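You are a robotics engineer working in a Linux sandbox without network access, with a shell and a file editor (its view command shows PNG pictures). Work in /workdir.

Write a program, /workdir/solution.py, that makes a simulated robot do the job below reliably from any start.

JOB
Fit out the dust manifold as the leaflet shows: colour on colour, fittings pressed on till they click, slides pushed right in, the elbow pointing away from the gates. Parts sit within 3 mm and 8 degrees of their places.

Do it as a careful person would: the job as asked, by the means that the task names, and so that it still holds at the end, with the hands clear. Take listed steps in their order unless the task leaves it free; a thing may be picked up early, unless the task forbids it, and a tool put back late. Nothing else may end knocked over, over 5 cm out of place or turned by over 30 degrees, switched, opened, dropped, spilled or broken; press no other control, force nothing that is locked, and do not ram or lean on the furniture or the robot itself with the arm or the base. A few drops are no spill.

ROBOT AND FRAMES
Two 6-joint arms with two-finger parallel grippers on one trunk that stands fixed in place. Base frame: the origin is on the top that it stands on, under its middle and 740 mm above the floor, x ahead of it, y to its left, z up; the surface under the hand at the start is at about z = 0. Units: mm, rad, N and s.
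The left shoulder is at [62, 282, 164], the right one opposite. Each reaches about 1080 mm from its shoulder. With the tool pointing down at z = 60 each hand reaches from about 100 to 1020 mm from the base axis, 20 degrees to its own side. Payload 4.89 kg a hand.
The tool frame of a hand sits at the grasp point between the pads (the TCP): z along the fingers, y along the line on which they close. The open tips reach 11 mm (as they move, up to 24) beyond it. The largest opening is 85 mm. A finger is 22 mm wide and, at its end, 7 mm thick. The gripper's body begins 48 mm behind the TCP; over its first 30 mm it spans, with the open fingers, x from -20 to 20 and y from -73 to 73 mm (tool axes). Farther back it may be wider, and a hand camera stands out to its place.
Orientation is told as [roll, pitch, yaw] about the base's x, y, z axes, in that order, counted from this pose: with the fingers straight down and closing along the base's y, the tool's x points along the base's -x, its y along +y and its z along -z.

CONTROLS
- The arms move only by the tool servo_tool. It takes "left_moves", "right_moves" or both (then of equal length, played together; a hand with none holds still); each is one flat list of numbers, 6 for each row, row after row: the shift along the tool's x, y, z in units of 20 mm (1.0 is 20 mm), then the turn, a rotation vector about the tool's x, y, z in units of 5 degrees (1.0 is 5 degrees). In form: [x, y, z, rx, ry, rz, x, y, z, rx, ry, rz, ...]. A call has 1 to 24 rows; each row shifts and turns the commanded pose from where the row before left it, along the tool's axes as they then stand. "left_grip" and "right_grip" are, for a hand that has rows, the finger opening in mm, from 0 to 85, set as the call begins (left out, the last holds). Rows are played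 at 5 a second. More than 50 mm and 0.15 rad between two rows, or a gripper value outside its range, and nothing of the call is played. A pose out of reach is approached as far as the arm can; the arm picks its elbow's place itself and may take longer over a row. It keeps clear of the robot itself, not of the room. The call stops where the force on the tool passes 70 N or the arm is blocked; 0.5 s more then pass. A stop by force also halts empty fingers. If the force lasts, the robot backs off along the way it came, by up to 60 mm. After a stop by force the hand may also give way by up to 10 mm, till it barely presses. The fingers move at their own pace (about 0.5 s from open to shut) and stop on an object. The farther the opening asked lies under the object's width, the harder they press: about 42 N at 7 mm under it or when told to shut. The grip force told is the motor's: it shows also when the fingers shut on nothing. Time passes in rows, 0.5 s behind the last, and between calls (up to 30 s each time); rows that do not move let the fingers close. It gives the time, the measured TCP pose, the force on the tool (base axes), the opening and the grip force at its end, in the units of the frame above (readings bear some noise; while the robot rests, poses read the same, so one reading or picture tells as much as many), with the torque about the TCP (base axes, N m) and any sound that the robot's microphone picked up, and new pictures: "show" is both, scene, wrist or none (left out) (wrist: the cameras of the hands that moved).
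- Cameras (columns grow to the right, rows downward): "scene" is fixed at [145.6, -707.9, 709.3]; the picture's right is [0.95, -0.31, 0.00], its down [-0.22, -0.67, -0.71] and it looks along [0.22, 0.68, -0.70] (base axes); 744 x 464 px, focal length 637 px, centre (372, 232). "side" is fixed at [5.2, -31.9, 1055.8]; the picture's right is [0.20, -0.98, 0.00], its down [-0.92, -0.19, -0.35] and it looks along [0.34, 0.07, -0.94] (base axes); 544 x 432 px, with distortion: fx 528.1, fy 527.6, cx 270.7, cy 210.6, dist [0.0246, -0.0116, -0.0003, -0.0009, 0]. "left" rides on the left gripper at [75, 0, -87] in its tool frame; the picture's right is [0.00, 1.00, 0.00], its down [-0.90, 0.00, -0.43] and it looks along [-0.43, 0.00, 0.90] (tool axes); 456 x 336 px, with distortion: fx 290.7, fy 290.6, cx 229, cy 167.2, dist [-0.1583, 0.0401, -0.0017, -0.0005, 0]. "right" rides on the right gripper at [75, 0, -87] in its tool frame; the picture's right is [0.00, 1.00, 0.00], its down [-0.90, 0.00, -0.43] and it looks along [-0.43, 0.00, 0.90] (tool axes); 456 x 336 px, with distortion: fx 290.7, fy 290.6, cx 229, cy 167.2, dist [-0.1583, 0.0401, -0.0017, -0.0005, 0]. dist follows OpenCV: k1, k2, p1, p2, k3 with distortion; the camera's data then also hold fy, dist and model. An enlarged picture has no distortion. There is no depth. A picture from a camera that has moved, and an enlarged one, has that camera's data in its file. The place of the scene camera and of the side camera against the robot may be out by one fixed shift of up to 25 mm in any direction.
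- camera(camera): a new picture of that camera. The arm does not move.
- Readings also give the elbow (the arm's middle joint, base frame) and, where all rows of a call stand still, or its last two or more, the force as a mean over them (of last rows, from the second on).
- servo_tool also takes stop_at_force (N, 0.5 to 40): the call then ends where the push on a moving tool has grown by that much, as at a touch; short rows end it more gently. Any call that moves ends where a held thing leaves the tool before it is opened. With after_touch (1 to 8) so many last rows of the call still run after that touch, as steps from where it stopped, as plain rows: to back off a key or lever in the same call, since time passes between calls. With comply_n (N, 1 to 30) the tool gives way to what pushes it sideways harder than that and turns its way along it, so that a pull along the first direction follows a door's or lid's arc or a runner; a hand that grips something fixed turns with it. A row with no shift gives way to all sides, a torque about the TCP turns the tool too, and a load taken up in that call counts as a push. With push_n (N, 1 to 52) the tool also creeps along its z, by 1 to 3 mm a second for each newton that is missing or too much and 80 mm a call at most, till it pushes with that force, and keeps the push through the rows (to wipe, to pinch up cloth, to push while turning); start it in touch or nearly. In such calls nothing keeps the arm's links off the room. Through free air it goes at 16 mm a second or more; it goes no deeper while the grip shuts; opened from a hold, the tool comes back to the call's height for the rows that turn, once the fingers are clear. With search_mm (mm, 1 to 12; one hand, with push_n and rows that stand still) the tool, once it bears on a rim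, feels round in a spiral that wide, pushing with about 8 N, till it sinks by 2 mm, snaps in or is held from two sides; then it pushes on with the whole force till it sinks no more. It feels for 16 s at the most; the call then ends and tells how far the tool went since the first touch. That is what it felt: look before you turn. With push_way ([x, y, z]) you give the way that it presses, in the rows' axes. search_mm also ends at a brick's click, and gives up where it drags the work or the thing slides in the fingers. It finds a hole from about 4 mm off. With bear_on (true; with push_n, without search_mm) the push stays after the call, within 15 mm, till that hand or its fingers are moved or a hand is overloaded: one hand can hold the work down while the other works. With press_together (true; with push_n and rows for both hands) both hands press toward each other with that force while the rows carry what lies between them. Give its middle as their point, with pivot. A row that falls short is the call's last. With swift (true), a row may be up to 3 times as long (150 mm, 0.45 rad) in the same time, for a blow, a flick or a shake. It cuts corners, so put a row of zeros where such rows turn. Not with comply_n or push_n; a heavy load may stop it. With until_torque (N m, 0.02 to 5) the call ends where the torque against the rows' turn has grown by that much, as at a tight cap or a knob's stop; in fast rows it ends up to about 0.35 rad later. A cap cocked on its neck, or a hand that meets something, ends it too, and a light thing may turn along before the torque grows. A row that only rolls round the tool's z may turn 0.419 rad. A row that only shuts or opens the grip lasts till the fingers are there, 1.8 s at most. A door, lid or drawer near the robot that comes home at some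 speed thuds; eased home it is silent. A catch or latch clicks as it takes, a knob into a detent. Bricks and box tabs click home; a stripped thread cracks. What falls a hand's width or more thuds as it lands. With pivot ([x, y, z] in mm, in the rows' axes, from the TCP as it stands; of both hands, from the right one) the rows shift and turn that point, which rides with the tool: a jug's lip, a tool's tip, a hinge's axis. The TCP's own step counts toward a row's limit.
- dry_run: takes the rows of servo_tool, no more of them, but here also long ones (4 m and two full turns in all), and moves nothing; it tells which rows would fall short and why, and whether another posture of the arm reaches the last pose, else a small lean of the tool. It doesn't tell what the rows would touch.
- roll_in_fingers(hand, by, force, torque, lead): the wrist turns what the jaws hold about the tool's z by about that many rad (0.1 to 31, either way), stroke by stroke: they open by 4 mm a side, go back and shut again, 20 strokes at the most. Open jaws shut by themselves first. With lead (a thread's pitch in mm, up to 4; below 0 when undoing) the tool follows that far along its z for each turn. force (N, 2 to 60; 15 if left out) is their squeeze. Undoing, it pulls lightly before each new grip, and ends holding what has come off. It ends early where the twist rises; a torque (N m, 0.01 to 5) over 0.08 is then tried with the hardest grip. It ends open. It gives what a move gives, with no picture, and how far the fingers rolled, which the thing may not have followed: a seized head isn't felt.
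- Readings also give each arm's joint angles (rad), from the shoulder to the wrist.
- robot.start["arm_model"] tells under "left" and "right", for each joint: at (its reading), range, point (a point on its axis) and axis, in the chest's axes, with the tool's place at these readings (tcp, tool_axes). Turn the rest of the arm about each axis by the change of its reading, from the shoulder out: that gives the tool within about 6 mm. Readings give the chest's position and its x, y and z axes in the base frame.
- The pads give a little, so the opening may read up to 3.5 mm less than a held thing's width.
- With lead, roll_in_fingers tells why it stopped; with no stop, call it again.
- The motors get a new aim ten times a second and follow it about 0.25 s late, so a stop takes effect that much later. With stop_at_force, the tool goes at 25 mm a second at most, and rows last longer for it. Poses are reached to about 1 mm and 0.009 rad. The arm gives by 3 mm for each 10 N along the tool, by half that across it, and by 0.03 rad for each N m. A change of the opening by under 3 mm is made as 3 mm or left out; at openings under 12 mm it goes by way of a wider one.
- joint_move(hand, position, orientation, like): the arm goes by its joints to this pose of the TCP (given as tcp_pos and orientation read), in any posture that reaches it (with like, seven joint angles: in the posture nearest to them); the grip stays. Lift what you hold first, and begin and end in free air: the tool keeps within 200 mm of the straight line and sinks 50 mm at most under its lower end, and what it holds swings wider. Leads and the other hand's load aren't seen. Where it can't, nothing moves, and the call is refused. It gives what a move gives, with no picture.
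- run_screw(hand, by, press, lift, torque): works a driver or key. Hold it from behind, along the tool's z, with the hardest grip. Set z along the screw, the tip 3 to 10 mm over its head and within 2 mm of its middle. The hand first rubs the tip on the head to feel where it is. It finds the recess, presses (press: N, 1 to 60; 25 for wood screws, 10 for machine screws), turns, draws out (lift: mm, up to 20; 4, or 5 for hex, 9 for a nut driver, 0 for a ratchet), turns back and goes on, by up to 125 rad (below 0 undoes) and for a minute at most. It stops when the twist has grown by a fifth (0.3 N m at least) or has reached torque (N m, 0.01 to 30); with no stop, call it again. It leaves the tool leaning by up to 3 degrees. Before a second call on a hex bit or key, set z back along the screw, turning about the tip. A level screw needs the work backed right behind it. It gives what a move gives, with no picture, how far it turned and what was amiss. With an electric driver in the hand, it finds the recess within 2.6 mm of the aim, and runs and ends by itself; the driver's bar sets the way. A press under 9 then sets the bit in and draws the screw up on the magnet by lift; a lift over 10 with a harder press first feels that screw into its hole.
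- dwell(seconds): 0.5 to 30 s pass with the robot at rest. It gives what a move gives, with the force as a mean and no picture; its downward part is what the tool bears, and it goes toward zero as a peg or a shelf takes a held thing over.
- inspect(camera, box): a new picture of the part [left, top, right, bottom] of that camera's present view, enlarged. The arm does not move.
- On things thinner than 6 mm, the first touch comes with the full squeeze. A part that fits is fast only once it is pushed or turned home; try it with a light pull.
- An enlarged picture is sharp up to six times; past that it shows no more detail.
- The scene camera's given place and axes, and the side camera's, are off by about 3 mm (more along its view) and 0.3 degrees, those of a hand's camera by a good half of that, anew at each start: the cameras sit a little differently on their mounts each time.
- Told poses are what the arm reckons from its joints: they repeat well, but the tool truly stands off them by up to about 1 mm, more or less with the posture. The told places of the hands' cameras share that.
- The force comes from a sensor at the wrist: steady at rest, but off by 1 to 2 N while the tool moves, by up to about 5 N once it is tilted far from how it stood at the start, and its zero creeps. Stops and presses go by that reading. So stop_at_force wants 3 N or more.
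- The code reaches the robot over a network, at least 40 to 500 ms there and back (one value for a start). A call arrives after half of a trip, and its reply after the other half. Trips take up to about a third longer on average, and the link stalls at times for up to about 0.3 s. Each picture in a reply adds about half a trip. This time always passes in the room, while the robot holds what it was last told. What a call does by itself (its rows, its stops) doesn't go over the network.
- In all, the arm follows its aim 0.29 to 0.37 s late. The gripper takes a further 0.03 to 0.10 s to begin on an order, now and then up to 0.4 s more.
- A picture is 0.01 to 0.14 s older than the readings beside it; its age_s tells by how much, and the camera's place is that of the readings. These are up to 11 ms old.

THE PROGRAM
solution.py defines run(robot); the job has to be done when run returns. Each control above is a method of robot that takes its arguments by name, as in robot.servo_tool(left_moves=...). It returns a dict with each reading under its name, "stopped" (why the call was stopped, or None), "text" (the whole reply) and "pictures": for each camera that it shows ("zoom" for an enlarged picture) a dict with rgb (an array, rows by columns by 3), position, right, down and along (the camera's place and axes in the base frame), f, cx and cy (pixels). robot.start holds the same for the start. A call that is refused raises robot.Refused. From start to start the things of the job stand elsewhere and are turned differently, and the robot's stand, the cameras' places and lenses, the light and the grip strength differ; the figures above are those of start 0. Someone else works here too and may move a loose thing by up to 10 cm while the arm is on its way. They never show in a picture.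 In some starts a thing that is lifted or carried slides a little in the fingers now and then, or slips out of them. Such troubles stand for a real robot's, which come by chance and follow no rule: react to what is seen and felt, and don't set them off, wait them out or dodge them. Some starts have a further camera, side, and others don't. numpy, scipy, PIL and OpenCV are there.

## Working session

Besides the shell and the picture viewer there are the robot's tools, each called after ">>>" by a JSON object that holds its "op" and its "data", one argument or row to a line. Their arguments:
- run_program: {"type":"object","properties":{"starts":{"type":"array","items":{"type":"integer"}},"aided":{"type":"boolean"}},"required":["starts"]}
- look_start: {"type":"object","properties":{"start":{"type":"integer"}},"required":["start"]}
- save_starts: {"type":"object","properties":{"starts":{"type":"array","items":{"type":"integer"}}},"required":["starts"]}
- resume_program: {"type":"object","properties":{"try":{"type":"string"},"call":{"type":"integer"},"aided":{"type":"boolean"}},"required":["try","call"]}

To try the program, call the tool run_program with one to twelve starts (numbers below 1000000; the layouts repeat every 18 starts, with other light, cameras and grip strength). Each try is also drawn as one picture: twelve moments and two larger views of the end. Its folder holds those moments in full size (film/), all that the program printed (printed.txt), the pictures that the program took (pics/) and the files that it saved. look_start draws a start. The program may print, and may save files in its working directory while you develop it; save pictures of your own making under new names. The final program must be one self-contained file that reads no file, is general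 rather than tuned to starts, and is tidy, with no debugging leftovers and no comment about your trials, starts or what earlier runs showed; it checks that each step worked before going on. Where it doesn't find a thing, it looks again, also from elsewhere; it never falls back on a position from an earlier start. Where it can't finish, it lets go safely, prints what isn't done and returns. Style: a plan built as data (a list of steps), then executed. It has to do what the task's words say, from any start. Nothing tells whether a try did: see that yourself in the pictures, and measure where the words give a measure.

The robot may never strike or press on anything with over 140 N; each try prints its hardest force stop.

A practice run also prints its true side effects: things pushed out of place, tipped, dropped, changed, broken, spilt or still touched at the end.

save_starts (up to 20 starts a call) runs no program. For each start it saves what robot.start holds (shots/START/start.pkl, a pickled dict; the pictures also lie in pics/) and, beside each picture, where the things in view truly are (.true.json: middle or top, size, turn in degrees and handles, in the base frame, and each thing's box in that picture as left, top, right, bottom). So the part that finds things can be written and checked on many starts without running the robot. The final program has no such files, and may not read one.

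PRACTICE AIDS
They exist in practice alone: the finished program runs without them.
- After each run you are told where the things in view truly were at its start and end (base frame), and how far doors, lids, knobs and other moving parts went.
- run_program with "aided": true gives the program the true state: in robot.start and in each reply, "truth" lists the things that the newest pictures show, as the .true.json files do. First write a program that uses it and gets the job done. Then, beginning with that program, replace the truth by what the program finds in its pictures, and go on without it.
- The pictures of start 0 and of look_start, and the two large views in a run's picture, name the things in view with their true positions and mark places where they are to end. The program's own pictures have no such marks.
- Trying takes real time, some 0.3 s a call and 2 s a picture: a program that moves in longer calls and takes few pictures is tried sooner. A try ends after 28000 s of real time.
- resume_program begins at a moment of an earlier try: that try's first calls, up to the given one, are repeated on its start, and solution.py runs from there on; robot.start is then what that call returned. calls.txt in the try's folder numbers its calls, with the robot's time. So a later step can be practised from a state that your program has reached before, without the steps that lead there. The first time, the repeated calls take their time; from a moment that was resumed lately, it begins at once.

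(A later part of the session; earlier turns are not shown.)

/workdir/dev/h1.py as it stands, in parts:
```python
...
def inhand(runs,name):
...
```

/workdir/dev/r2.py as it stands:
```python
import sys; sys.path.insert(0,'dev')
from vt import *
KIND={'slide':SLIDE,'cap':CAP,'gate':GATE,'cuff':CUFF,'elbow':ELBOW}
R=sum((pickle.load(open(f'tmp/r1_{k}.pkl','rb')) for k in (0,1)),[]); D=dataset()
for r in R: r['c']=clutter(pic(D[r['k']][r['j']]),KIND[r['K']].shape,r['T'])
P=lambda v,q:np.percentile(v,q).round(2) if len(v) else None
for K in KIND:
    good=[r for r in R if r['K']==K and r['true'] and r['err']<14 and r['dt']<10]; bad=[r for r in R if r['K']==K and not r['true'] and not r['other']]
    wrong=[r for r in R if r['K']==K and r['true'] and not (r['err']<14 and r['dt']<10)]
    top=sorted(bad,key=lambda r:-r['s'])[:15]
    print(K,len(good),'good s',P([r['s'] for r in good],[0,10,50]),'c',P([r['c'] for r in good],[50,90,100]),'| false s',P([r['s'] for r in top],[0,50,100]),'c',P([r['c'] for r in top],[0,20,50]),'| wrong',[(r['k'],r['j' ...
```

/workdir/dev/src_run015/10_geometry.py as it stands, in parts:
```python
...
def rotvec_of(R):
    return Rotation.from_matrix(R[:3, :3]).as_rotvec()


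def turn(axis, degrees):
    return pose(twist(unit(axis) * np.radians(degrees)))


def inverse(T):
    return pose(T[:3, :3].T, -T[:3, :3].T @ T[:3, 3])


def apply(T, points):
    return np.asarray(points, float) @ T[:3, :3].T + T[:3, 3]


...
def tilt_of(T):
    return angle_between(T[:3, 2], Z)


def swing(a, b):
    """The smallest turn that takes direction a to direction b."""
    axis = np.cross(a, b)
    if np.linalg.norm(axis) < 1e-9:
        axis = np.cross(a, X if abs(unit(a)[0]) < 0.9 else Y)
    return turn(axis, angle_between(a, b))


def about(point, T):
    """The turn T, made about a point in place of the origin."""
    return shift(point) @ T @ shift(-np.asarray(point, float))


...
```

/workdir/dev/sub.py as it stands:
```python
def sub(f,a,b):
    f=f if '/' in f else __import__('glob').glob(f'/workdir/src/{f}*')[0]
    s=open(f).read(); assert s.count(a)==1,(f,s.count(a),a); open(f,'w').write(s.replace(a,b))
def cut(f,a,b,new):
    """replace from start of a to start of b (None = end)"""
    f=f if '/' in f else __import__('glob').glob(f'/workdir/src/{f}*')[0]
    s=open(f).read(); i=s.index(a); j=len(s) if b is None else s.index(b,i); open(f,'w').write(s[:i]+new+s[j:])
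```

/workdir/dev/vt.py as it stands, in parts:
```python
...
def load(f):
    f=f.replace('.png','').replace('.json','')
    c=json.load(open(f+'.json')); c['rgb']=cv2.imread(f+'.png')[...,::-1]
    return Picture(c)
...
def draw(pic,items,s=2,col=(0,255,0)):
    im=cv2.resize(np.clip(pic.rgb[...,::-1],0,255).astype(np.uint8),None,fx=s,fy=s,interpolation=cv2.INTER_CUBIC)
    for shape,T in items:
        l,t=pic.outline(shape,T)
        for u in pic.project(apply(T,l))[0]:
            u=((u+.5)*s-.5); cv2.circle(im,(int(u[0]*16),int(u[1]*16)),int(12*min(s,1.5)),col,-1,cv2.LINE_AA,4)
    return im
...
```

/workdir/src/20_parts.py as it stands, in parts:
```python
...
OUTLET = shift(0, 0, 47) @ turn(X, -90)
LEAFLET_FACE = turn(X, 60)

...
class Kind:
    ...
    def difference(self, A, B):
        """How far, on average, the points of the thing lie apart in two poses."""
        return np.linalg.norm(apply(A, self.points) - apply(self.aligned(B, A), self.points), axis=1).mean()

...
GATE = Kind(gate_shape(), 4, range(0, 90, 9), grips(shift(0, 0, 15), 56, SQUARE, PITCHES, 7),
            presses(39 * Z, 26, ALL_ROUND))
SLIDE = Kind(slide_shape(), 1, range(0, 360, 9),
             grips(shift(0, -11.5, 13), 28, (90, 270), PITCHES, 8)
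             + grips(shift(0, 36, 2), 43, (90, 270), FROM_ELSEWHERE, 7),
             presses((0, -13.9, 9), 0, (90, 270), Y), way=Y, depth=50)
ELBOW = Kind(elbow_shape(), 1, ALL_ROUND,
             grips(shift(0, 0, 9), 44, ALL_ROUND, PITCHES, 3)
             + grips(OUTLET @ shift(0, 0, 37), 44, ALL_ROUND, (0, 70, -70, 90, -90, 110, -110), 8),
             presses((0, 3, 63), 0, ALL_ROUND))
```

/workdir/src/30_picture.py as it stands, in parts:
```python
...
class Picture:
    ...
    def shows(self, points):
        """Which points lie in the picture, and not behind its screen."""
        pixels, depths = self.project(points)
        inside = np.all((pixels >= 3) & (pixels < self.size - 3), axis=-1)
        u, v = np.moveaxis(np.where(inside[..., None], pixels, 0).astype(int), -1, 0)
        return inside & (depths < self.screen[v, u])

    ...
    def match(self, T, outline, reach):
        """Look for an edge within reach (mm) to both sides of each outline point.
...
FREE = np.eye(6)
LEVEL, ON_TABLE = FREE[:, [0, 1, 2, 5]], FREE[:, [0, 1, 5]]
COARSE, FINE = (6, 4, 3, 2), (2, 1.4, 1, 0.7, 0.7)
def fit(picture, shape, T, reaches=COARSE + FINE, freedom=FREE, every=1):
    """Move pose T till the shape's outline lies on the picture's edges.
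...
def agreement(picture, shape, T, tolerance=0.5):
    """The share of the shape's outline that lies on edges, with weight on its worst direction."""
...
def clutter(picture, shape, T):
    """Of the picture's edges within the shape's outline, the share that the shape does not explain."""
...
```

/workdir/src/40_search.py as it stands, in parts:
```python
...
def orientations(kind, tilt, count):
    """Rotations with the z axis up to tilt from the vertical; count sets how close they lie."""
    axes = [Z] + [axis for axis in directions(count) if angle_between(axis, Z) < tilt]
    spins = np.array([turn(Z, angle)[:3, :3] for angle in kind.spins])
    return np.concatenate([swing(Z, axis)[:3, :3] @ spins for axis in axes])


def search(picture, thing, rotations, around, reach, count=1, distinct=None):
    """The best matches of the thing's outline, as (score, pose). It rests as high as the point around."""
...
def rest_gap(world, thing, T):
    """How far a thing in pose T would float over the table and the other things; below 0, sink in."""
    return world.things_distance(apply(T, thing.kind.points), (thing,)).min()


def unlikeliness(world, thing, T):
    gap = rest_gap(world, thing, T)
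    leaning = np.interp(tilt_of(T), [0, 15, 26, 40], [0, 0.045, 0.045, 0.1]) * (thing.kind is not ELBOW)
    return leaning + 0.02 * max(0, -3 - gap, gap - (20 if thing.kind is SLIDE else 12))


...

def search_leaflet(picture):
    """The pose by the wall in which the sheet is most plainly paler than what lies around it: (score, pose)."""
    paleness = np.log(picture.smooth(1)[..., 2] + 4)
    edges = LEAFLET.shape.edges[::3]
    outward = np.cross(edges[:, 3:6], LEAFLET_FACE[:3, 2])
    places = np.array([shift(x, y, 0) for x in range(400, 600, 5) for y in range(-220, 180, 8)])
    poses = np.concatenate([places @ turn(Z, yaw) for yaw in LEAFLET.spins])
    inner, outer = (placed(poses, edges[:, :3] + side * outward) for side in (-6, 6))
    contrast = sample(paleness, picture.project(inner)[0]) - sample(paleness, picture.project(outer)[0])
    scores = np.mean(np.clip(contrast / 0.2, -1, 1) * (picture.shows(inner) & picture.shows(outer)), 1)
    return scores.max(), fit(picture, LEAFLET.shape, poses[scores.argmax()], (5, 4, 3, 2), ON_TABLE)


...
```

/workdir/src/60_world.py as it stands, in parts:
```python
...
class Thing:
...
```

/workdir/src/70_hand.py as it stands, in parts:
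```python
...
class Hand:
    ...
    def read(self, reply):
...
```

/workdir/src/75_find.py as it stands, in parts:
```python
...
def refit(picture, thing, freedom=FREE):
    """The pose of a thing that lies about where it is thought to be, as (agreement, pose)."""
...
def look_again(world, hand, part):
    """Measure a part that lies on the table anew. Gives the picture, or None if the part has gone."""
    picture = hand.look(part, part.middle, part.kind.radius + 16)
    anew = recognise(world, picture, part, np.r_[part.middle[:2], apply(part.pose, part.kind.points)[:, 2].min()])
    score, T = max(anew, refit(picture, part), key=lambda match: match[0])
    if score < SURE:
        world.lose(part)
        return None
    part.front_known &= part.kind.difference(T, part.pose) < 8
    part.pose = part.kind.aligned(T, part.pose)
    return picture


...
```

View /workdir/tmp/a.png

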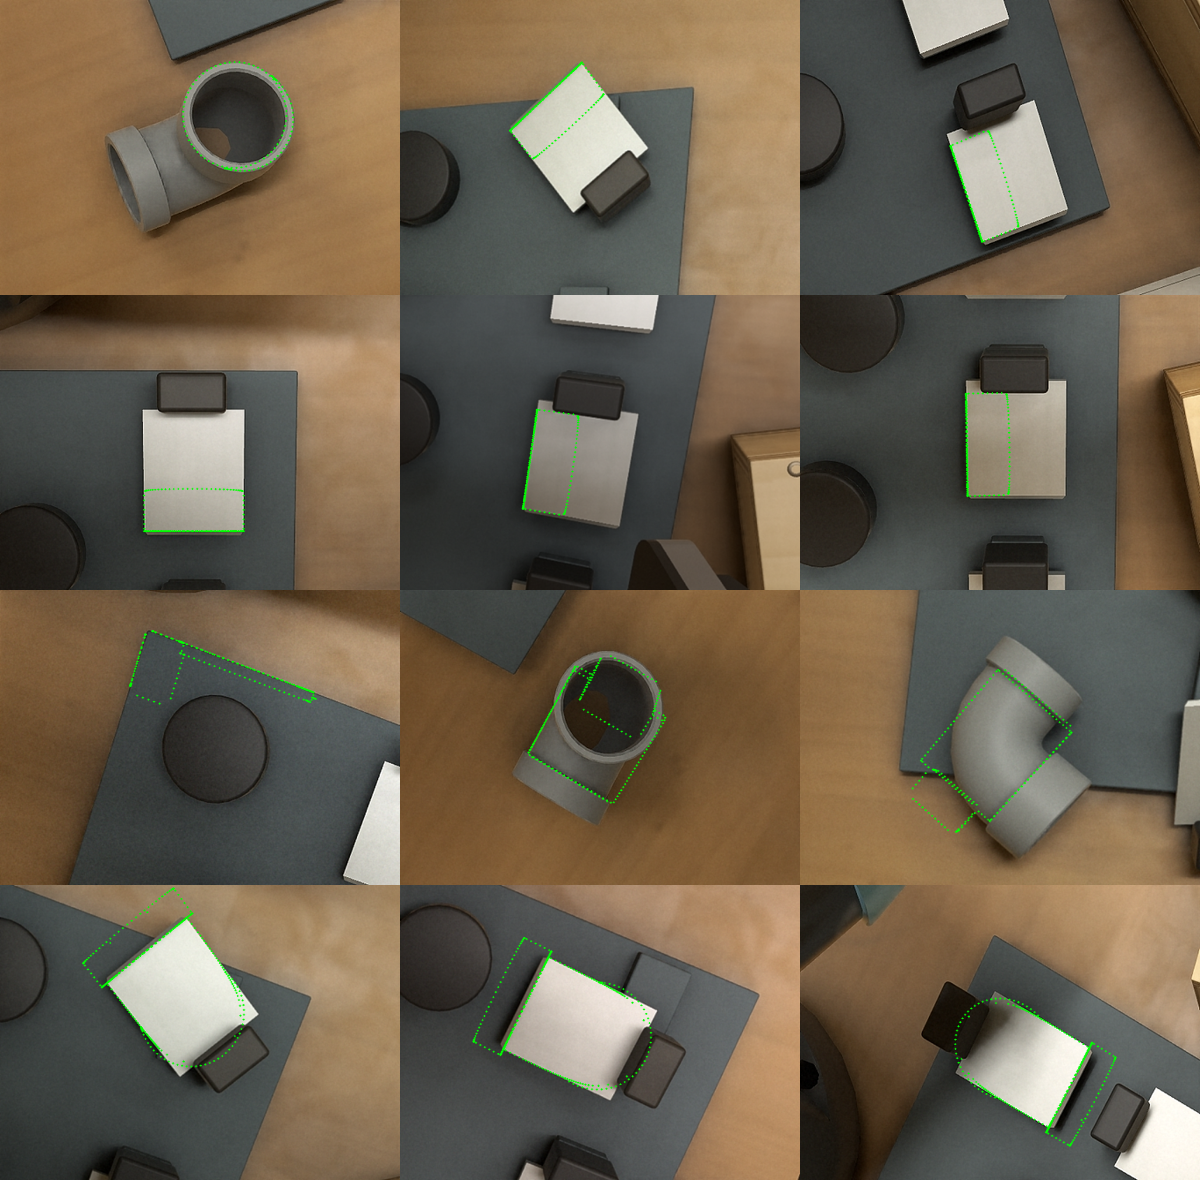

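```bash
cd /workdir && export OMP_NUM_THREADS=1 OPENBLAS_NUM_THREADS=1 && python3 - <<'EOF'
exec(open('/workdir/dev/sub.py').read())
sub('20','LEAFLET_FACE = turn(X, 60)','ELBOW_SWAP = about((0, 24.4, 22.6), turn(Z - Y, 180))   # puts the socket where the outlet was\nLEAFLET_FACE = turn(X, 60)')
cut('40','def unlikeliness','def search_leaflet','''def merit(world, picture, thing, T):
    """How well a loose thing in pose T explains the picture, less how unlikely that pose is."""
    kind, gap = thing.kind, rest_gap(world, thing, T)
    in_sight = min(1, picture.shows(apply(T, kind.points)).mean() / 0.75)
    leaning = np.interp(tilt_of(T), [0, 15, 26, 40], [0, 0.045, 0.045, 0.1]) * (kind is not ELBOW)
    floating = 0.02 * max(0, -3 - gap, gap - (20 if kind is SLIDE else 12))
    unexplained = max(0, clutter(picture, kind.shape, T) - (0.25 if kind is GATE else 0.15))
    return in_sight * agreement(picture, kind.shape, T) - leaning - floating - unexplained


def recognise(world, picture, thing, around):
    """The pose, resting near a point, that explains the picture best, as (merit, pose)."""
    kind, reach = thing.kind, 32 if thing.kind is ELBOW else 16

    def best_of(poses, count):
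        return sorted(((merit(world, picture, thing, T), T) for T in poses), key=lambda match: -match[0])[:count]

    rotations = orientations(kind, 181, 120) if thing.tumbled else orientations(kind, 26, 300)
    matches = search(picture, thing, rotations, around, reach, 12, lambda A, B: kind.difference(A, B) > 5)
    matches += search(picture, thing, orientations(kind, 0, 1), around, reach)
    poses = [fit(picture, kind.shape, T, (3, 2), LEVEL, every=2) for _, T in matches]
    poses = [T for _, T in best_of([fit(picture, kind.shape, T, (2.5, 1.8, 1.2), every=2) for T in poses], 4)]
    if kind is ELBOW:
        poses += [fit(picture, kind.shape, T @ ELBOW_SWAP, (4, 3, 2), every=2) for T in poses[:2]]
    return (best_of([fit(picture, kind.shape, T, FINE[1:]) for T in poses], 1) or [(0, None)])[0]


''')
sub('75','''    score, T = max(anew, refit(picture, part), key=lambda match: match[0])
''','''    near = refit(picture, part)[1]
    score, T = max(anew, (merit(world, picture, part, near), near), key=lambda match: match[0])
''')
EOF
cp tmp/r1_0.pkl tmp/r1_0_old.pkl; cp tmp/r1_1.pkl tmp/r1_1_old.pkl
(time python3 dev/r1.py 0) > tmp/r1_0.txt 2>&1 &
(time python3 dev/r1.py 1) > tmp/r1_1.txt 2>&1 &
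wait; cat tmp/r1_0.txt tmp/r1_1.txt; python3 dev/r2.py
```

```text
real	2m55.359s
user	2m48.367s
sys	0m3.924s

real	2m29.491s
user	2m23.922s
sys	0m2.555s
slide 69 good s [0.5  0.71 0.82] c [0.12 0.15 0.18] | false s [0.23 0.25 0.32] c [0.01 0.06 0.15] | wrong [(0, 8, np.float64(0.71), np.float64(0.17), 16)]
cap 49 good s [0.54 0.58 0.73] c [0.01 0.05 0.09] | false s [0.51 0.54 0.58] c [0. 0. 0.] | wrong [(0, 9, np.float64(0.7), np.float64(0.0), 11), (15, 21, np.float64(0.7), np.float64(0.07), 16)]
gate 21 good s [0.69 0.75 0.8 ] c [0.05 0.22 0.28] | false s [0.16 0.19 0.25] c [0.25 0.27 0.32] | wrong []
cuff 19 good s [0.54 0.57 0.64] c [0.02 0.06 0.07] | false s [0.21 0.23 0.28] c [0.08 0.13 0.16] | wrong []
elbow 25 good s [0.55 0.64 0.68] c [0.02 0.08 0.17] | false s [0.37 0.43 0.55] c [0.14 0.16 0.18] | wrong []
```

```bash
cd /workdir && export OMP_NUM_THREADS=1 OPENBLAS_NUM_THREADS=1 && cat dev/h2.py; ls runs | tail -20; cat > dev/h3.py <<'EOF'
import sys; sys.path.insert(0,'dev')
from h1 import *
D=inhand(['015_start1','015_start10','015_start4','016_start15','016_start4','016_start10'],'slide')
for d in D:
    p,tool=d['p'],d['tool']; out=[]
    T0=fit(p,SLIDE.shape,d['P'],(3,2,1.4,1,.7,.5))
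    T1=about(T0[:3,3],swing(T0[:3,0],tool[:3,1]*np.sign(T0[:3,0]@tool[:3,1])))@T0
    fr=np.column_stack([*FREE[:3],np.r_[0,0,0,tool[:3,1]]])
    T1=fit(p,SLIDE.shape,T1,(2,1.4,1,.7,.5),fr)
    for T in (T0,T1):
        L=inverse(tool)@T; tip=apply(L,(0,53,2))
        out.append(f"s {agreement(p,SLIDE.shape,T):.2f} o {L[:3,3].round(1)} tip {tip.round(1)} x {np.degrees(L[[0,2],0]).round(1)} pitch {np.degrees(np.arctan2(L[2,1],L[0,1])):.1f}")
    print(d['run'],d['n'],' | '.join(out))
EOF
python3 dev/h3.py
```

```text
import sys; sys.path.insert(0,'dev')
from h1 import *
def model(q):
    w,top,ty,tx,tz,hy0,hy1,hz,hw,fil,th=q
    s=Shape(); s.box((-hw,hy0,0),(hw,hy1,hz),fillet=fil); s.box((-w,0,0),(w,top,th))
    s.line((-tx,ty,tz),(tx,ty,tz)); s.line((-hw+1,hy1+.05,th+.05),(hw-1,hy1+.05,th+.05))
    return s
D=[d for d in inhand(['016_start15','016_start4','016_start10','015_start1','015_start10'],'slide') if d['s']>0.58 and abs(d['P'][2,3]-170)<100 and float(re.search(r'tilt (\S+)',d['line'])[1])<2.5]
print(len(D)); D=D[::2]
for run in ('016_start15','016_start4','016_start10','015_start1'):
    for f,i,L in logged(run):
        if 'recognise: slide' in L[i+1] and 'refit: slide' in L[i+2] and len(D)<44:
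            n,s,P=parse(L[i+2])
            if s>.8 and P[2,3]<30: D.append(dict(p=load(f),P=P))
print(len(D))
q=np.array([21.6,51.4,53.3,20.2,2.4,-13.9,1.6,24,14,2.3,3.8])
def cost(q,keep=False):
    s=model(q); tot=[]
    for d in D:
        T=fit(d['p'],s,d['P'],(1.4,.8,.5) if not keep else (3,2,1.4,.8,.5))
        if keep: d['P']=T
        _,_,o,w=d['p'].match(T,d['p'].outline(s,T),1.0); tot.append(np.mean(w*np.exp(-(o/.3)**2)))
    return np.mean(tot)
best=cost(q,True); best=cost(q); print(best)
for step in (.6,.3,.3,.15):
    for k in (2,4,3,1,0,5,6,7,8,9,10):
        for sg in (1,-1):
            r=q.copy(); r[k]+=sg*step*(.3 if k in(0,8) else 1); c=cost(r)
            if c>best+1e-3: best,q=c,r; break
    cost(q,True); best=cost(q); print(q.round(2),round(best,3),flush=True)
s=model(q)
rel=np.array([(inverse(d['tool'])@d['P'])[:3,0] for d in D if 'tool' in d]); print('x axis in tool (deg)',np.degrees(rel[:,[0,2]]).round(1).T)
009_start4
009_start6
009_start7
010_start1
011_start1
011_start10
012_start11
012_start15
012_start7
013_start1
013_start10
014_start1
014_start10
015_start1
015_start10
015_start15
015_start4
016_start10
016_start15
016_start4
015_start1 179 s 0.87 o [ 7.5  0.2 35.2] tip [59.4  0.3 46.1] x [-0.3  0.4] pitch 14.0 | s 0.87 o [ 7.5  0.2 35.3] tip [59.5  0.2 46. ] x [-0.  0.] pitch 13.9
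015_start1 183 s 0.88 o [ 7.9  0.  34.6] tip [59.8  0.2 45.7] x [-0.3  0.6] pitch 14.3 | s 0.88 o [ 7.9  0.1 34.6] tip [59.8  0.1 45.7] x [-0.  0.] pitch 14.2
015_start1 200 s 0.85 o [ 8.8 -0.1 34.4] tip [60.7  0.1 45.5] x [-0.3  0.1] pitch 14.2 | s 0.84 o [ 8.8 -0.  34.5] tip [60.7 -0.  45.4] x [-0.  0.] pitch 14.1
015_start1 204 s 0.86 o [ 9.1 -0.3 34.4] tip [60.9 -0.1 45.7] x [-0.3  0.1] pitch 14.6 | s 0.85 o [ 9.1 -0.2 34.4] tip [60.9 -0.2 45.7] x [-0.  0.] pitch 14.5
015_start1 220 s 0.88 o [ 9.2 -0.1 34.3] tip [60.9  0.  46.1] x [-0.2  0.2] pitch 14.9 | s 0.87 o [ 9.2 -0.  34.3] tip [60.9 -0.  46. ] x [-0.  0.] pitch 14.9
015_start1 224 s 0.87 o [ 8.3 -0.8 34.6] tip [60.  -0.7 46.3] x [-0.2  0.3] pitch 14.8 | s 0.86 o [ 8.3 -0.7 34.7] tip [60.  -0.7 46.3] x [-0.  0.] pitch 14.8
015_start1 240 s 0.89 o [ 8.8 -0.2 34.5] tip [60.5 -0.2 46.4] x [-0.1  0.3] pitch 15.1 | s 0.88 o [ 8.8 -0.2 34.5] tip [60.5 -0.2 46.4] x [-0.  0.] pitch 15.1
015_start1 244 s 0.87 o [ 8.8 -0.2 34.5] tip [60.5 -0.1 46.4] x [-0.2  0.2] pitch 15.1 | s 0.87 o [ 8.8 -0.1 34.5] tip [60.5 -0.1 46.3] x [-0.  0.] pitch 15.0
015_start1 260 s 0.88 o [ 8.5 -0.3 34.7] tip [60.2 -0.3 46.7] x [-0.1  0.2] pitch 15.3 | s 0.87 o [ 8.5 -0.3 34.7] tip [60.2 -0.3 46.7] x [-0.  0.] pitch 15.3
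015_start1 264 s 0.87 o [ 8.7 -0.6 34.2] tip [60.3 -0.6 46.3] x [-0.1  0.2] pitch 15.3 | s 0.87 o [ 8.7 -0.6 34.2] tip [60.3 -0.6 46.3] x [-0.  0.] pitch 15.3
015_start1 280 s 0.88 o [ 9.  -0.2 34.7] tip [60.7 -0.1 46.7] x [-0.1  0.1] pitch 15.2 | s 0.87 o [ 9.  -0.1 34.7] tip [60.7 -0.1 46.7] x [-0.  0.] pitch 15.2
015_start1 284 s 0.87 o [ 8.7 -0.2 34.6] tip [60.4 -0.1 46.5] x [-0.1  0.2] pitch 15.1 | s 0.87 o [ 8.7 -0.2 34.6] tip [60.4 -0.2 46.5] x [-0.  0.] pitch 15.1
015_start1 301 s 0.84 o [ 7.9  0.  35.8] tip [59.7 -0.1 46.8] x [ 0.2 -0.5] pitch 14.1 | s 0.84 o [ 7.8 -0.  35.8] tip [59.7 -0.  46.8] x [ 0. -0.] pitch 14.1
015_start1 305 s 0.88 o [ 8.5  0.3 35.2] tip [60.2  0.3 46.7] x [ 0.2 -0.5] pitch 14.7 | s 0.87 o [ 8.5  0.3 35.2] tip [60.2  0.3 46.7] x [ 0. -0.] pitch 14.7
015_start10 184 s 0.89 o [ 7.7  0.8 34.9] tip [59.5 -0.  46.3] x [0.8 0.5] pitch 14.6 | s 0.70 o [ 7.6  0.5 35.1] tip [59.5  0.5 46.3] x [0. 0.] pitch 14.4
015_start10 189 s 0.84 o [ 8.1  1.6 34.9] tip [59.8  1.  46.6] x [0.6 0.5] pitch 14.9 | s 0.71 o [ 8.1  1.4 34.9] tip [59.9  1.4 46.5] x [0. 0.] pitch 14.8
015_start10 207 s 0.87 o [ 7.5  0.8 34.6] tip [59.3  0.4 46. ] x [0.3 0.7] pitch 14.6 | s 0.79 o [ 7.5  0.6 34.5] tip [59.3  0.6 46.1] x [0. 0.] pitch 14.8
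015_start10 212 s 0.88 o [ 8.   1.  34.4] tip [59.7  0.6 46.1] x [0.2 0.7] pitch 14.9 | s 0.84 o [ 8.   0.8 34.3] tip [59.7  0.8 46.1] x [0. 0.] pitch 15.1
015_start10 235 s 0.84 o [ 7.9 -0.2 35.1] tip [59.8 -0.5 46.1] x [-0.5  4. ] pitch 14.2 | s 0.72 o [ 7.9 -0.3 35.1] tip [59.8 -0.3 46. ] x [-0.  0.] pitch 14.1
015_start10 240 s 0.88 o [ 8.2  0.1 35.6] tip [60.  -0.3 47. ] x [-0.5  3.9] pitch 14.5 | s 0.73 o [ 8.1 -0.1 36. ] tip [60.  -0.1 46.8] x [-0.  0.] pitch 13.9
016_start15 206 s 0.78 o [ 7.5  0.6 35.3] tip [59.4  0.5 46.4] x [0.  0.1] pitch 14.2 | s 0.78 o [ 7.5  0.5 35.4] tip [59.4  0.5 46.4] x [0. 0.] pitch 14.1
016_start15 209 s 0.76 o [ 7.6  0.7 35.5] tip [59.4  0.5 46.8] x [ 0.4 -0.9] pitch 14.5 | s 0.76 o [ 7.6  0.6 35.5] tip [59.4  0.6 46.8] x [ 0. -0.] pitch 14.5
016_start15 230 s 0.76 o [ 8.4  0.4 34.6] tip [60.3  0.7 45.7] x [-0.5  0.4] pitch 14.2 | s 0.75 o [ 8.4  0.6 34.7] tip [60.3  0.6 45.6] x [-0.  0.] pitch 14.1
016_start15 233 s 0.77 o [ 8.3  0.7 35.7] tip [60.4  1.  45.9] x [-0.1 -0.9] pitch 13.3 | s 0.75 o [ 8.4  0.8 35.4] tip [60.4  0.8 46. ] x [-0. -0.] pitch 13.6
016_start15 264 s 0.66 o [11.5 -0.1 30.8] tip [64.4  0.  26.5] x [-0.   0.7] pitch -2.4 | s 0.65 o [11.5 -0.  30.8] tip [64.3 -0.  26.7] x [ 0. -0.] pitch -2.2
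016_start15 267 s 0.58 o [13.1  0.9 27.2] tip [66.1  0.4 29. ] x [0.5 0.4] pitch 4.1 | s 0.49 o [13.1  0.9 26.8] tip [66.   0.9 29.9] x [-0. -0.] pitch 5.6
016_start4 240 s 0.87 o [ 7.6  0.9 34.1] tip [59.5  0.5 45.3] x [0.2 1.2] pitch 14.3 | s 0.82 o [ 7.6  0.7 34.2] tip [59.5  0.7 45.3] x [0. 0.] pitch 14.3
016_start4 244 s 0.83 o [ 6.7  1.  33.5] tip [58.5  0.6 44.9] x [0.2 1. ] pitch 14.6 | s 0.79 o [ 6.7  0.8 33.3] tip [58.5  0.8 44.8] x [0. 0.] pitch 14.7
016_start4 264 s 0.86 o [ 6.9  1.  33.6] tip [58.7  0.5 44.9] x [0.5 0. ] pitch 14.5 | s 0.82 o [ 7.   0.8 33.5] tip [58.8  0.8 44.8] x [0. 0.] pitch 14.5
016_start4 267 s 0.87 o [ 5.6  1.  34.8] tip [56.5  0.9 49.9] x [-0.   0.6] pitch 18.7 | s 0.86 o [ 5.6  1.  34.8] tip [56.5  1.  49.9] x [-0.  0.] pitch 18.7
016_start4 293 s 0.89 o [ 8.2  0.7 35.5] tip [60.1  0.2 46.7] x [0.4 0.8] pitch 14.3 | s 0.82 o [ 8.3  0.5 35.5] tip [60.1  0.5 46.7] x [0. 0.] pitch 14.4
016_start4 296 s 0.86 o [ 6.9  0.8 35. ] tip [58.7  0.2 46.4] x [0.4 0.8] pitch 14.6 | s 0.78 o [ 6.9  0.5 34.9] tip [58.7  0.5 46.3] x [0. 0.] pitch 14.6
016_start4 313 s 0.87 o [ 7.6  0.8 34.5] tip [59.5  0.6 45.5] x [ 0.2 -0.2] pitch 14.1 | s 0.86 o [ 7.6  0.7 34.6] tip [59.5  0.7 45.5] x [ 0. -0.] pitch 14.1
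016_start4 316 s 0.82 o [ 6.2  1.2 34.5] tip [58.   1.1 45.8] x [ 0.2 -0.2] pitch 14.5 | s 0.83 o [ 6.2  1.2 34.5] tip [58.   1.2 45.8] x [ 0. -0.] pitch 14.5
016_start4 336 s 0.80 o [ 6.5  1.1 34.6] tip [58.3  1.  46. ] x [0.1 0.1] pitch 14.6 | s 0.80 o [ 6.5  1.1 34.6] tip [58.3  1.1 46. ] x [0. 0.] pitch 14.5
016_start4 339 s 0.83 o [ 6.3  1.3 34.6] tip [58.1  1.2 46.2] x [0.  0.7] pitch 14.8 | s 0.81 o [ 6.3  1.2 34.7] tip [58.1  1.2 46.1] x [-0.  0.] pitch 14.6
016_start10 239 s 0.88 o [ 7.5  0.9 36.1] tip [59.3  0.6 47.6] x [0.4 0. ] pitch 14.7 | s 0.86 o [ 7.5  0.8 36.1] tip [59.3  0.8 47.5] x [0. 0.] pitch 14.6
016_start10 243 s 0.85 o [ 7.8  1.4 35.9] tip [59.5  1.1 47.7] x [0.3 0.1] pitch 15.0 | s 0.82 o [ 7.8  1.3 35.9] tip [59.5  1.3 47.6] x [0. 0.] pitch 14.9
016_start10 399 s 0.87 o [ 8.7  1.1 34.7] tip [60.7  0.6 45.4] x [0.4 0.3] pitch 13.8 | s 0.81 o [ 8.8  0.9 34.6] tip [60.7  0.9 45.3] x [0. 0.] pitch 13.8
016_start10 403 s 0.82 o [ 9.2  1.2 34.9] tip [61.1  0.9 45.9] x [0.3 0.3] pitch 14.1 | s 0.78 o [ 9.2  1.1 34.9] tip [61.1  1.1 45.9] x [0. 0.] pitch 14.2
016_start10 430 s 0.87 o [ 7.7  1.1 34.9] tip [59.4  0.8 46.4] x [0.3 0.2] pitch 14.7 | s 0.85 o [ 7.7  1.  34.7] tip [59.5  1.  46.3] x [0. 0.] pitch 14.8
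016_start10 434 s 0.84 o [ 8.1  1.5 34.8] tip [59.9  1.2 46.5] x [0.3 0.3] pitch 14.9 | s 0.80 o [ 8.1  1.4 34.9] tip [59.9  1.4 46.5] x [-0. -0.] pitch 14.9
```

```bash
cd /workdir && export OMP_NUM_THREADS=1 OPENBLAS_NUM_THREADS=1 && cat > dev/h4.py <<'EOF'
import sys; sys.path.insert(0,'dev')
from h1 import *
D=inhand(['016_start15'],'slide'); L0=inverse(D[0]['tool'])@D[0]['P']; ims=[]
for d in D:
    p,tool=d['p'],d['tool']
    th=Thing('s',SLIDE,'grey',pose=tool@L0)
    s,T=refit(p,th); L=inverse(tool)@T
    print(d['n'],f"s {s:.2f} o {L[:3,3].round(1)} x {np.degrees(L[[0,2],0]).round(1)} pitch {np.degrees(np.arctan2(L[2,1],L[0,1])):.1f}", d['line'])
    if d['n']>=233: ims.append(cv2.resize(draw(p,[(SLIDE.shape,T)],3),(820,604))[:,140:-140])
cv2.imwrite('tmp/a.png',np.hstack(ims))
EOF
python3 dev/h4.py; grep -n "#25[0-9] \|#26[0-9] " -A1 runs/016_start15/log.txt | cut -c1-260
```

```text
206 s 0.78 o [ 7.5  0.6 35.3] x [0.  0.1] pitch 14.2  > refit: slide 3 0.75 [ 255.5 -315.8   86.6] yaw -89.5 tilt 1.2 moved [ 0.  -0.3 -0.6] 0.9deg (0.0s)
209 s 0.76 o [ 7.6  0.7 35.5] x [ 0.4 -0.9] pitch 14.5  > refit: slide 3 0.82 [ 196.9 -108.4  164.6] yaw -77.3 tilt 1.7 moved [ 0.2 -0.1 -0.4] 1.7deg (0.0s)
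230 s 0.76 o [ 8.4  0.4 34.6] x [-0.4  0.4] pitch 14.2  > refit: slide 2 0.73 [ 343.9 -315.    86.6] yaw -90.2 tilt 1.0 moved [ 0.4 -0.2 -0.5] 1.8deg (0.0s)
233 s 0.77 o [ 8.3  0.7 35.7] x [-0.1 -0.9] pitch 13.3  > refit: slide 2 0.78 [ 219.6 -202.4  164.1] yaw -77.5 tilt 1.7 moved [ 0.3 -0.2 -1.1] 1.8deg (0.0s)
264 s 0.66 o [11.5 -0.1 30.8] x [-0.1  0.7] pitch -2.4  > refit: slide 1 0.60 [ 168.4 -315.3   85.3] yaw -89.8 tilt 0.7 moved [-0.8  0.  -2.1] 3.1deg (0.2s)
267 s 0.58 o [13.1  0.9 27.2] x [0.5 0.4] pitch 4.1  > refit: slide 1 0.63 [ 265.4 -273.7  168.7] yaw -76.6 tilt 5.7 moved [ 2.  -0.6  3.4] 5.9deg (0.3s)
409:   #250 t419.3 {left_moves: 5} -> [270.0, -92.8, 139.8] [0.0, 0.001, -2.674] F[-0.9, 0.2, 0.7] gap 25.5 
410:   #251 t421.9 {left_moves: 13, stop_at_force: 5} -> [269.9, -92.4, 125.8] [-0.002, 0.002, -2.665] F[-0.9, -0.2, 1.7] gap 25.8 ["stopped in row 10 (left hand): the force on the tool changed by as much as was asked; the commanded pose now lies on the rows l
411:   #252 t423.7 {left_moves: 5, push_n: 15.7, push_way: [-0.0, 0.0, 1.0]} -> [270.2, -92.8, 125.4] [-0.002, 0.002, -2.665] F[-2.1, 1.7, 15.5] gap 25.8 
412:   #253 t425.5 {left_moves: 5, push_n: 25.7, push_way: [-0.0, 0.0, 1.0]} -> [269.9, -92.9, 124.1] [-0.007, 0.002, -2.665] F[-4.4, 5.0, 25.7] gap 27.0 [heard: snap]
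413:   #254 t427.1 {left_moves: 4, push_n: 1.7, push_way: [-0.0, 0.01, 1.0]} -> [269.7, -92.6, 124.5] [-0.002, 0.002, -2.665] F[-1.1, 0.3, 1.3] gap 25.5 
414:   #255 t428.9 {left_moves: 5} -> [269.4, -92.2, 209.7] [0.0, 0.004, -2.665] F[-1.1, 0.3, 0.3] gap 25.5 
415- > press_home: yellow gate (0.2s)
416:   #256 pic82 inspect {'camera': 'left', 'box': [118, 51, 343, 217]}
417- > refit: yellow gate 0.69 [269.6 -92.6  60.5] yaw -77.9 tilt 0.0 moved [-0.3 -0.1 -1.1] 0.1deg (0.2s)
--
426:   #257 t431.0 {left_moves: 1, left_grip: 41.0} -> [269.6, -92.2, 209.6] [0.007, -0.002, -2.665] F[-0.8, -0.1, 0.3] gap 40.7 
427:   #258 t433.1 {left_moves: 7} -> [175.9, -314.8, 109.6] [-0.009, -0.253, 3.139] F[-1.3, -1.2, 0.2] gap 40.7 
428:   #259 pic83 inspect {'camera': 'left', 'box': [96, 16, 364, 214]}
429- > recognise: slide 1 0.64 [ 168.6 -315.6   17.5] yaw -89.9 tilt 2.4 (0.2s)
--
437:   #260 t435.2 {left_moves: 2, left_grip: 41.0} -> [160.8, -314.8, 87.3] [0.014, -0.046, -3.136] F[-1.1, 0.0, 0.6] gap 40.7 
438:   #261 t437.6 {left_moves: 5, stop_at_force: 7} -> [157.6, -315.5, 46.8] [0.014, -0.037, -3.136] F[-1.2, 0.0, 0.1] gap 40.7 
439:   #262 t438.8 {left_moves: 1, left_grip: 0.0} -> [157.5, -315.5, 46.8] [0.014, -0.037, -3.136] F[-1.0, -0.2, 0.7] gap 28.1 
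440:   #263 t440.4 {left_moves: 4} -> [158.1, -315.0, 116.7] [0.014, -0.037, -3.136] F[-1.4, -0.2, -0.4] gap 28.1 
441:   #264 pic84 inspect {'camera': 'left', 'box': [59, 28, 398, 278]}
442- > refit: slide 1 0.60 [ 168.4 -315.3   85.3] yaw -89.8 tilt 0.7 moved [-0.8  0.  -2.1] 3.1deg (0.2s)
443:   #265 t442.3 {left_moves: 3} -> [253.6, -275.1, 196.8] [0.011, -0.047, -2.92] F[-1.1, -0.1, -0.4] gap 28.1 
444:   #266 pic85 inspect {'camera': 'left', 'box': [0, 0, 211, 156]}
445- > refit: blue gate 0.72 [ 289.  -180.5   60.9] yaw -77.7 tilt 0.0 moved [-0.2 -0.1  0.4] 0.3deg (0.0s)
446:   #267 pic86 inspect {'camera': 'left', 'box': [61, 32, 396, 278]}
447- > refit: slide 1 0.63 [ 265.4 -273.7  168.7] yaw -76.6 tilt 5.7 moved [ 2.  -0.6  3.4] 5.9deg (0.3s)
448:   #268 t444.9 {left_moves: 4} -> [191.7, -200.0, 191.7] [-0.002, 0.049, -2.943] F[-1.1, 0.1, 0.1] gap 28.1 
449:   #269 t446.8 {left_moves: 5} -> [191.6, -200.7, 103.3] [-0.009, 0.051, -2.943] F[-0.9, 0.2, -0.1] gap 28.1 
450-   #270 t447.8 {left_moves: 1} -> [191.5, -200.9, 104.6] [-0.002, 0.049, -2.934] F[-0.9, 0.0, 0.3] gap 28.1 
```

View /workdir/tmp/a.png

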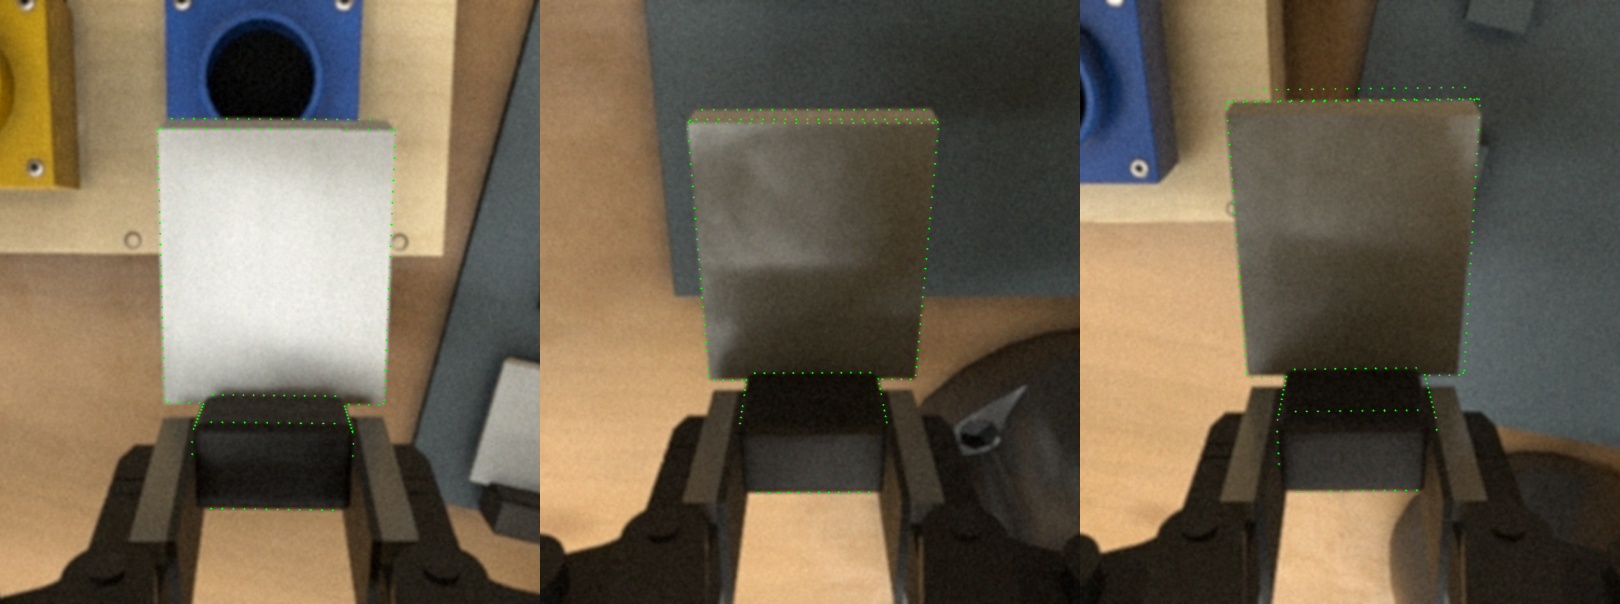

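```bash
cd /workdir && export OMP_NUM_THREADS=1 OPENBLAS_NUM_THREADS=1 && cat > dev/h4.py <<'EOF'
import sys; sys.path.insert(0,'dev')
from h1 import *
for run in ('016_start15','016_start4','016_start10'):
  D=inhand([run],'slide')
  for a,d in zip(D,D[1:]):
    if d['n']-a['n']>5: continue
    s0,T0=refit(a['p'],Thing('s',SLIDE,'grey',pose=a['P']))
    C0=inverse(a['p'].camera)@T0
    p=d['p']; prior=p.camera@C0
    s,T=refit(p,Thing('s',SLIDE,'grey',pose=prior)); L=inverse(prior)@T
    print(run,d['n'],f"first {s0:.2f} prior {agreement(p,SLIDE.shape,prior):.2f} new {s:.2f} shift {L[:3,3].round(1)} tip {(apply(L,(0,53,2))-(0,53,2)).round(1)} rot {np.degrees(rotvec_of(L)).round(1)}", 'cam-in-tool', (inverse(a['tool'])@a['p'].camera)[:3,3].round(1),(inverse(d['tool'])@p.camera)[:3,3].round(1))
EOF
python3 dev/h4.py; grep -rl "inspect" runs/00[1-6]*/printed.txt | head; python3 - <<'EOF'
import pickle,glob
d=pickle.load(open(glob.glob('/workdir/runs/008_*/data.pkl')[0],'rb'))
print(d[1].keys(), d[1]['shot'].keys())
EOF
head -20 runs/016_start15/calls.txt
```

```text
016_start15 209 first 0.78 prior 0.75 new 0.76 shift [ 0.1 -0.   0.1] tip [-0.1 -0.  -0.2] rot [-0.3 -1.   0.1] cam-in-tool [ 76.5   0.1 -90.4] [ 76.7   0.1 -90.1]
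016_start15 233 first 0.76 prior 0.74 new 0.77 shift [ 0.   0.1 -0.9] tip [-0.   0.  -0.1] rot [ 0.9 -1.4 -0. ] cam-in-tool [ 77.   -0.1 -89.8] [ 77.1   0.3 -89.6]
016_start15 267 first 0.66 prior 0.60 new 0.61 shift [ 0.  -0.1  0. ] tip [ 0.1 -0.  -0.5] rot [-0.6 -0.  -0.1] cam-in-tool [ 76.9  -0.3 -90.1] [ 77.1   0.1 -89.8]
016_start4 244 first 0.87 prior 0.83 new 0.83 shift [-0.  -0.1  0. ] tip [ 0.  -0.1 -0.1] rot [-0.2 -0.1 -0. ] cam-in-tool [ 76.7   0.4 -89.6] [ 76.    0.3 -90. ]
016_start4 267 first 0.86 prior 0.41 new 0.87 shift [ 0.1 -0.8 -1.1] tip [ 0.4 -0.8 -5.1] rot [-4.3  0.6 -0.3] cam-in-tool [ 76.1   0.4 -90.1] [ 75.8   0.5 -89.8]
016_start4 296 first 0.89 prior 0.86 new 0.86 shift [ 0.  -0.1  0.1] tip [ 0.  -0.  -0.1] rot [-0.2 -0.   0. ] cam-in-tool [ 76.6   0.3 -89.4] [ 75.6   0.5 -89.8]
016_start4 316 first 0.87 prior 0.82 new 0.83 shift [ 0.  -0.1  0. ] tip [-0.  -0.1 -0.2] rot [-0.2  0.1  0. ] cam-in-tool [ 76.6   0.  -90.2] [ 75.6   0.7 -90.1]
016_start4 339 first 0.80 prior 0.82 new 0.83 shift [ 0.  -0.   0.1] tip [-0.  0. -0.] rot [-0.2  0.4  0. ] cam-in-tool [ 75.9   0.4 -90.1] [ 75.8   0.9 -89.8]
016_start10 243 first 0.88 prior 0.84 new 0.85 shift [ 0.1 -0.   0.1] tip [ 0.  -0.  -0.1] rot [-0.2  0.2  0. ] cam-in-tool [ 72.9   0.1 -83.4] [ 73.3   0.3 -83.3]
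016_start10 403 first 0.87 prior 0.82 new 0.82 shift [ 0.1 -0.   0. ] tip [ 0.1 -0.  -0.1] rot [-0.2  0.1 -0. ] cam-in-tool [ 73.    0.3 -83.7] [ 73.7   0.4 -83.3]
016_start10 434 first 0.87 prior 0.82 new 0.84 shift [0.1 0.  0. ] tip [ 0.   0.  -0.1] rot [-0.2  0.1  0. ] cam-in-tool [ 72.9   0.3 -83.2] [ 73.5   0.5 -83.2]
dict_keys(['tag', 'shot', 'hand', 'tool', 'body', 'truth', 'view', 'thing']) dict_keys(['position', 'right', 'down', 'along', 'f', 'cx', 'cy', 'age_s', 'rgb'])
1 1.2 s servo_tool
2 2.4 s servo_tool
3 5.3 s servo_tool
4 7.1 s servo_tool
5 7.3 s camera
6 9.8 s servo_tool
7 10.0 s camera
8 14.4 s servo_tool
9 14.6 s camera
10 20.9 s servo_tool
11 24.8 s servo_tool
12 25.0 s camera
13 27.0 s servo_tool
14 27.2 s camera
15 27.8 s inspect
16 29.1 s inspect
17 30.2 s inspect
18 31.4 s inspect
19 32.9 s inspect
20 36.5 s inspect
```

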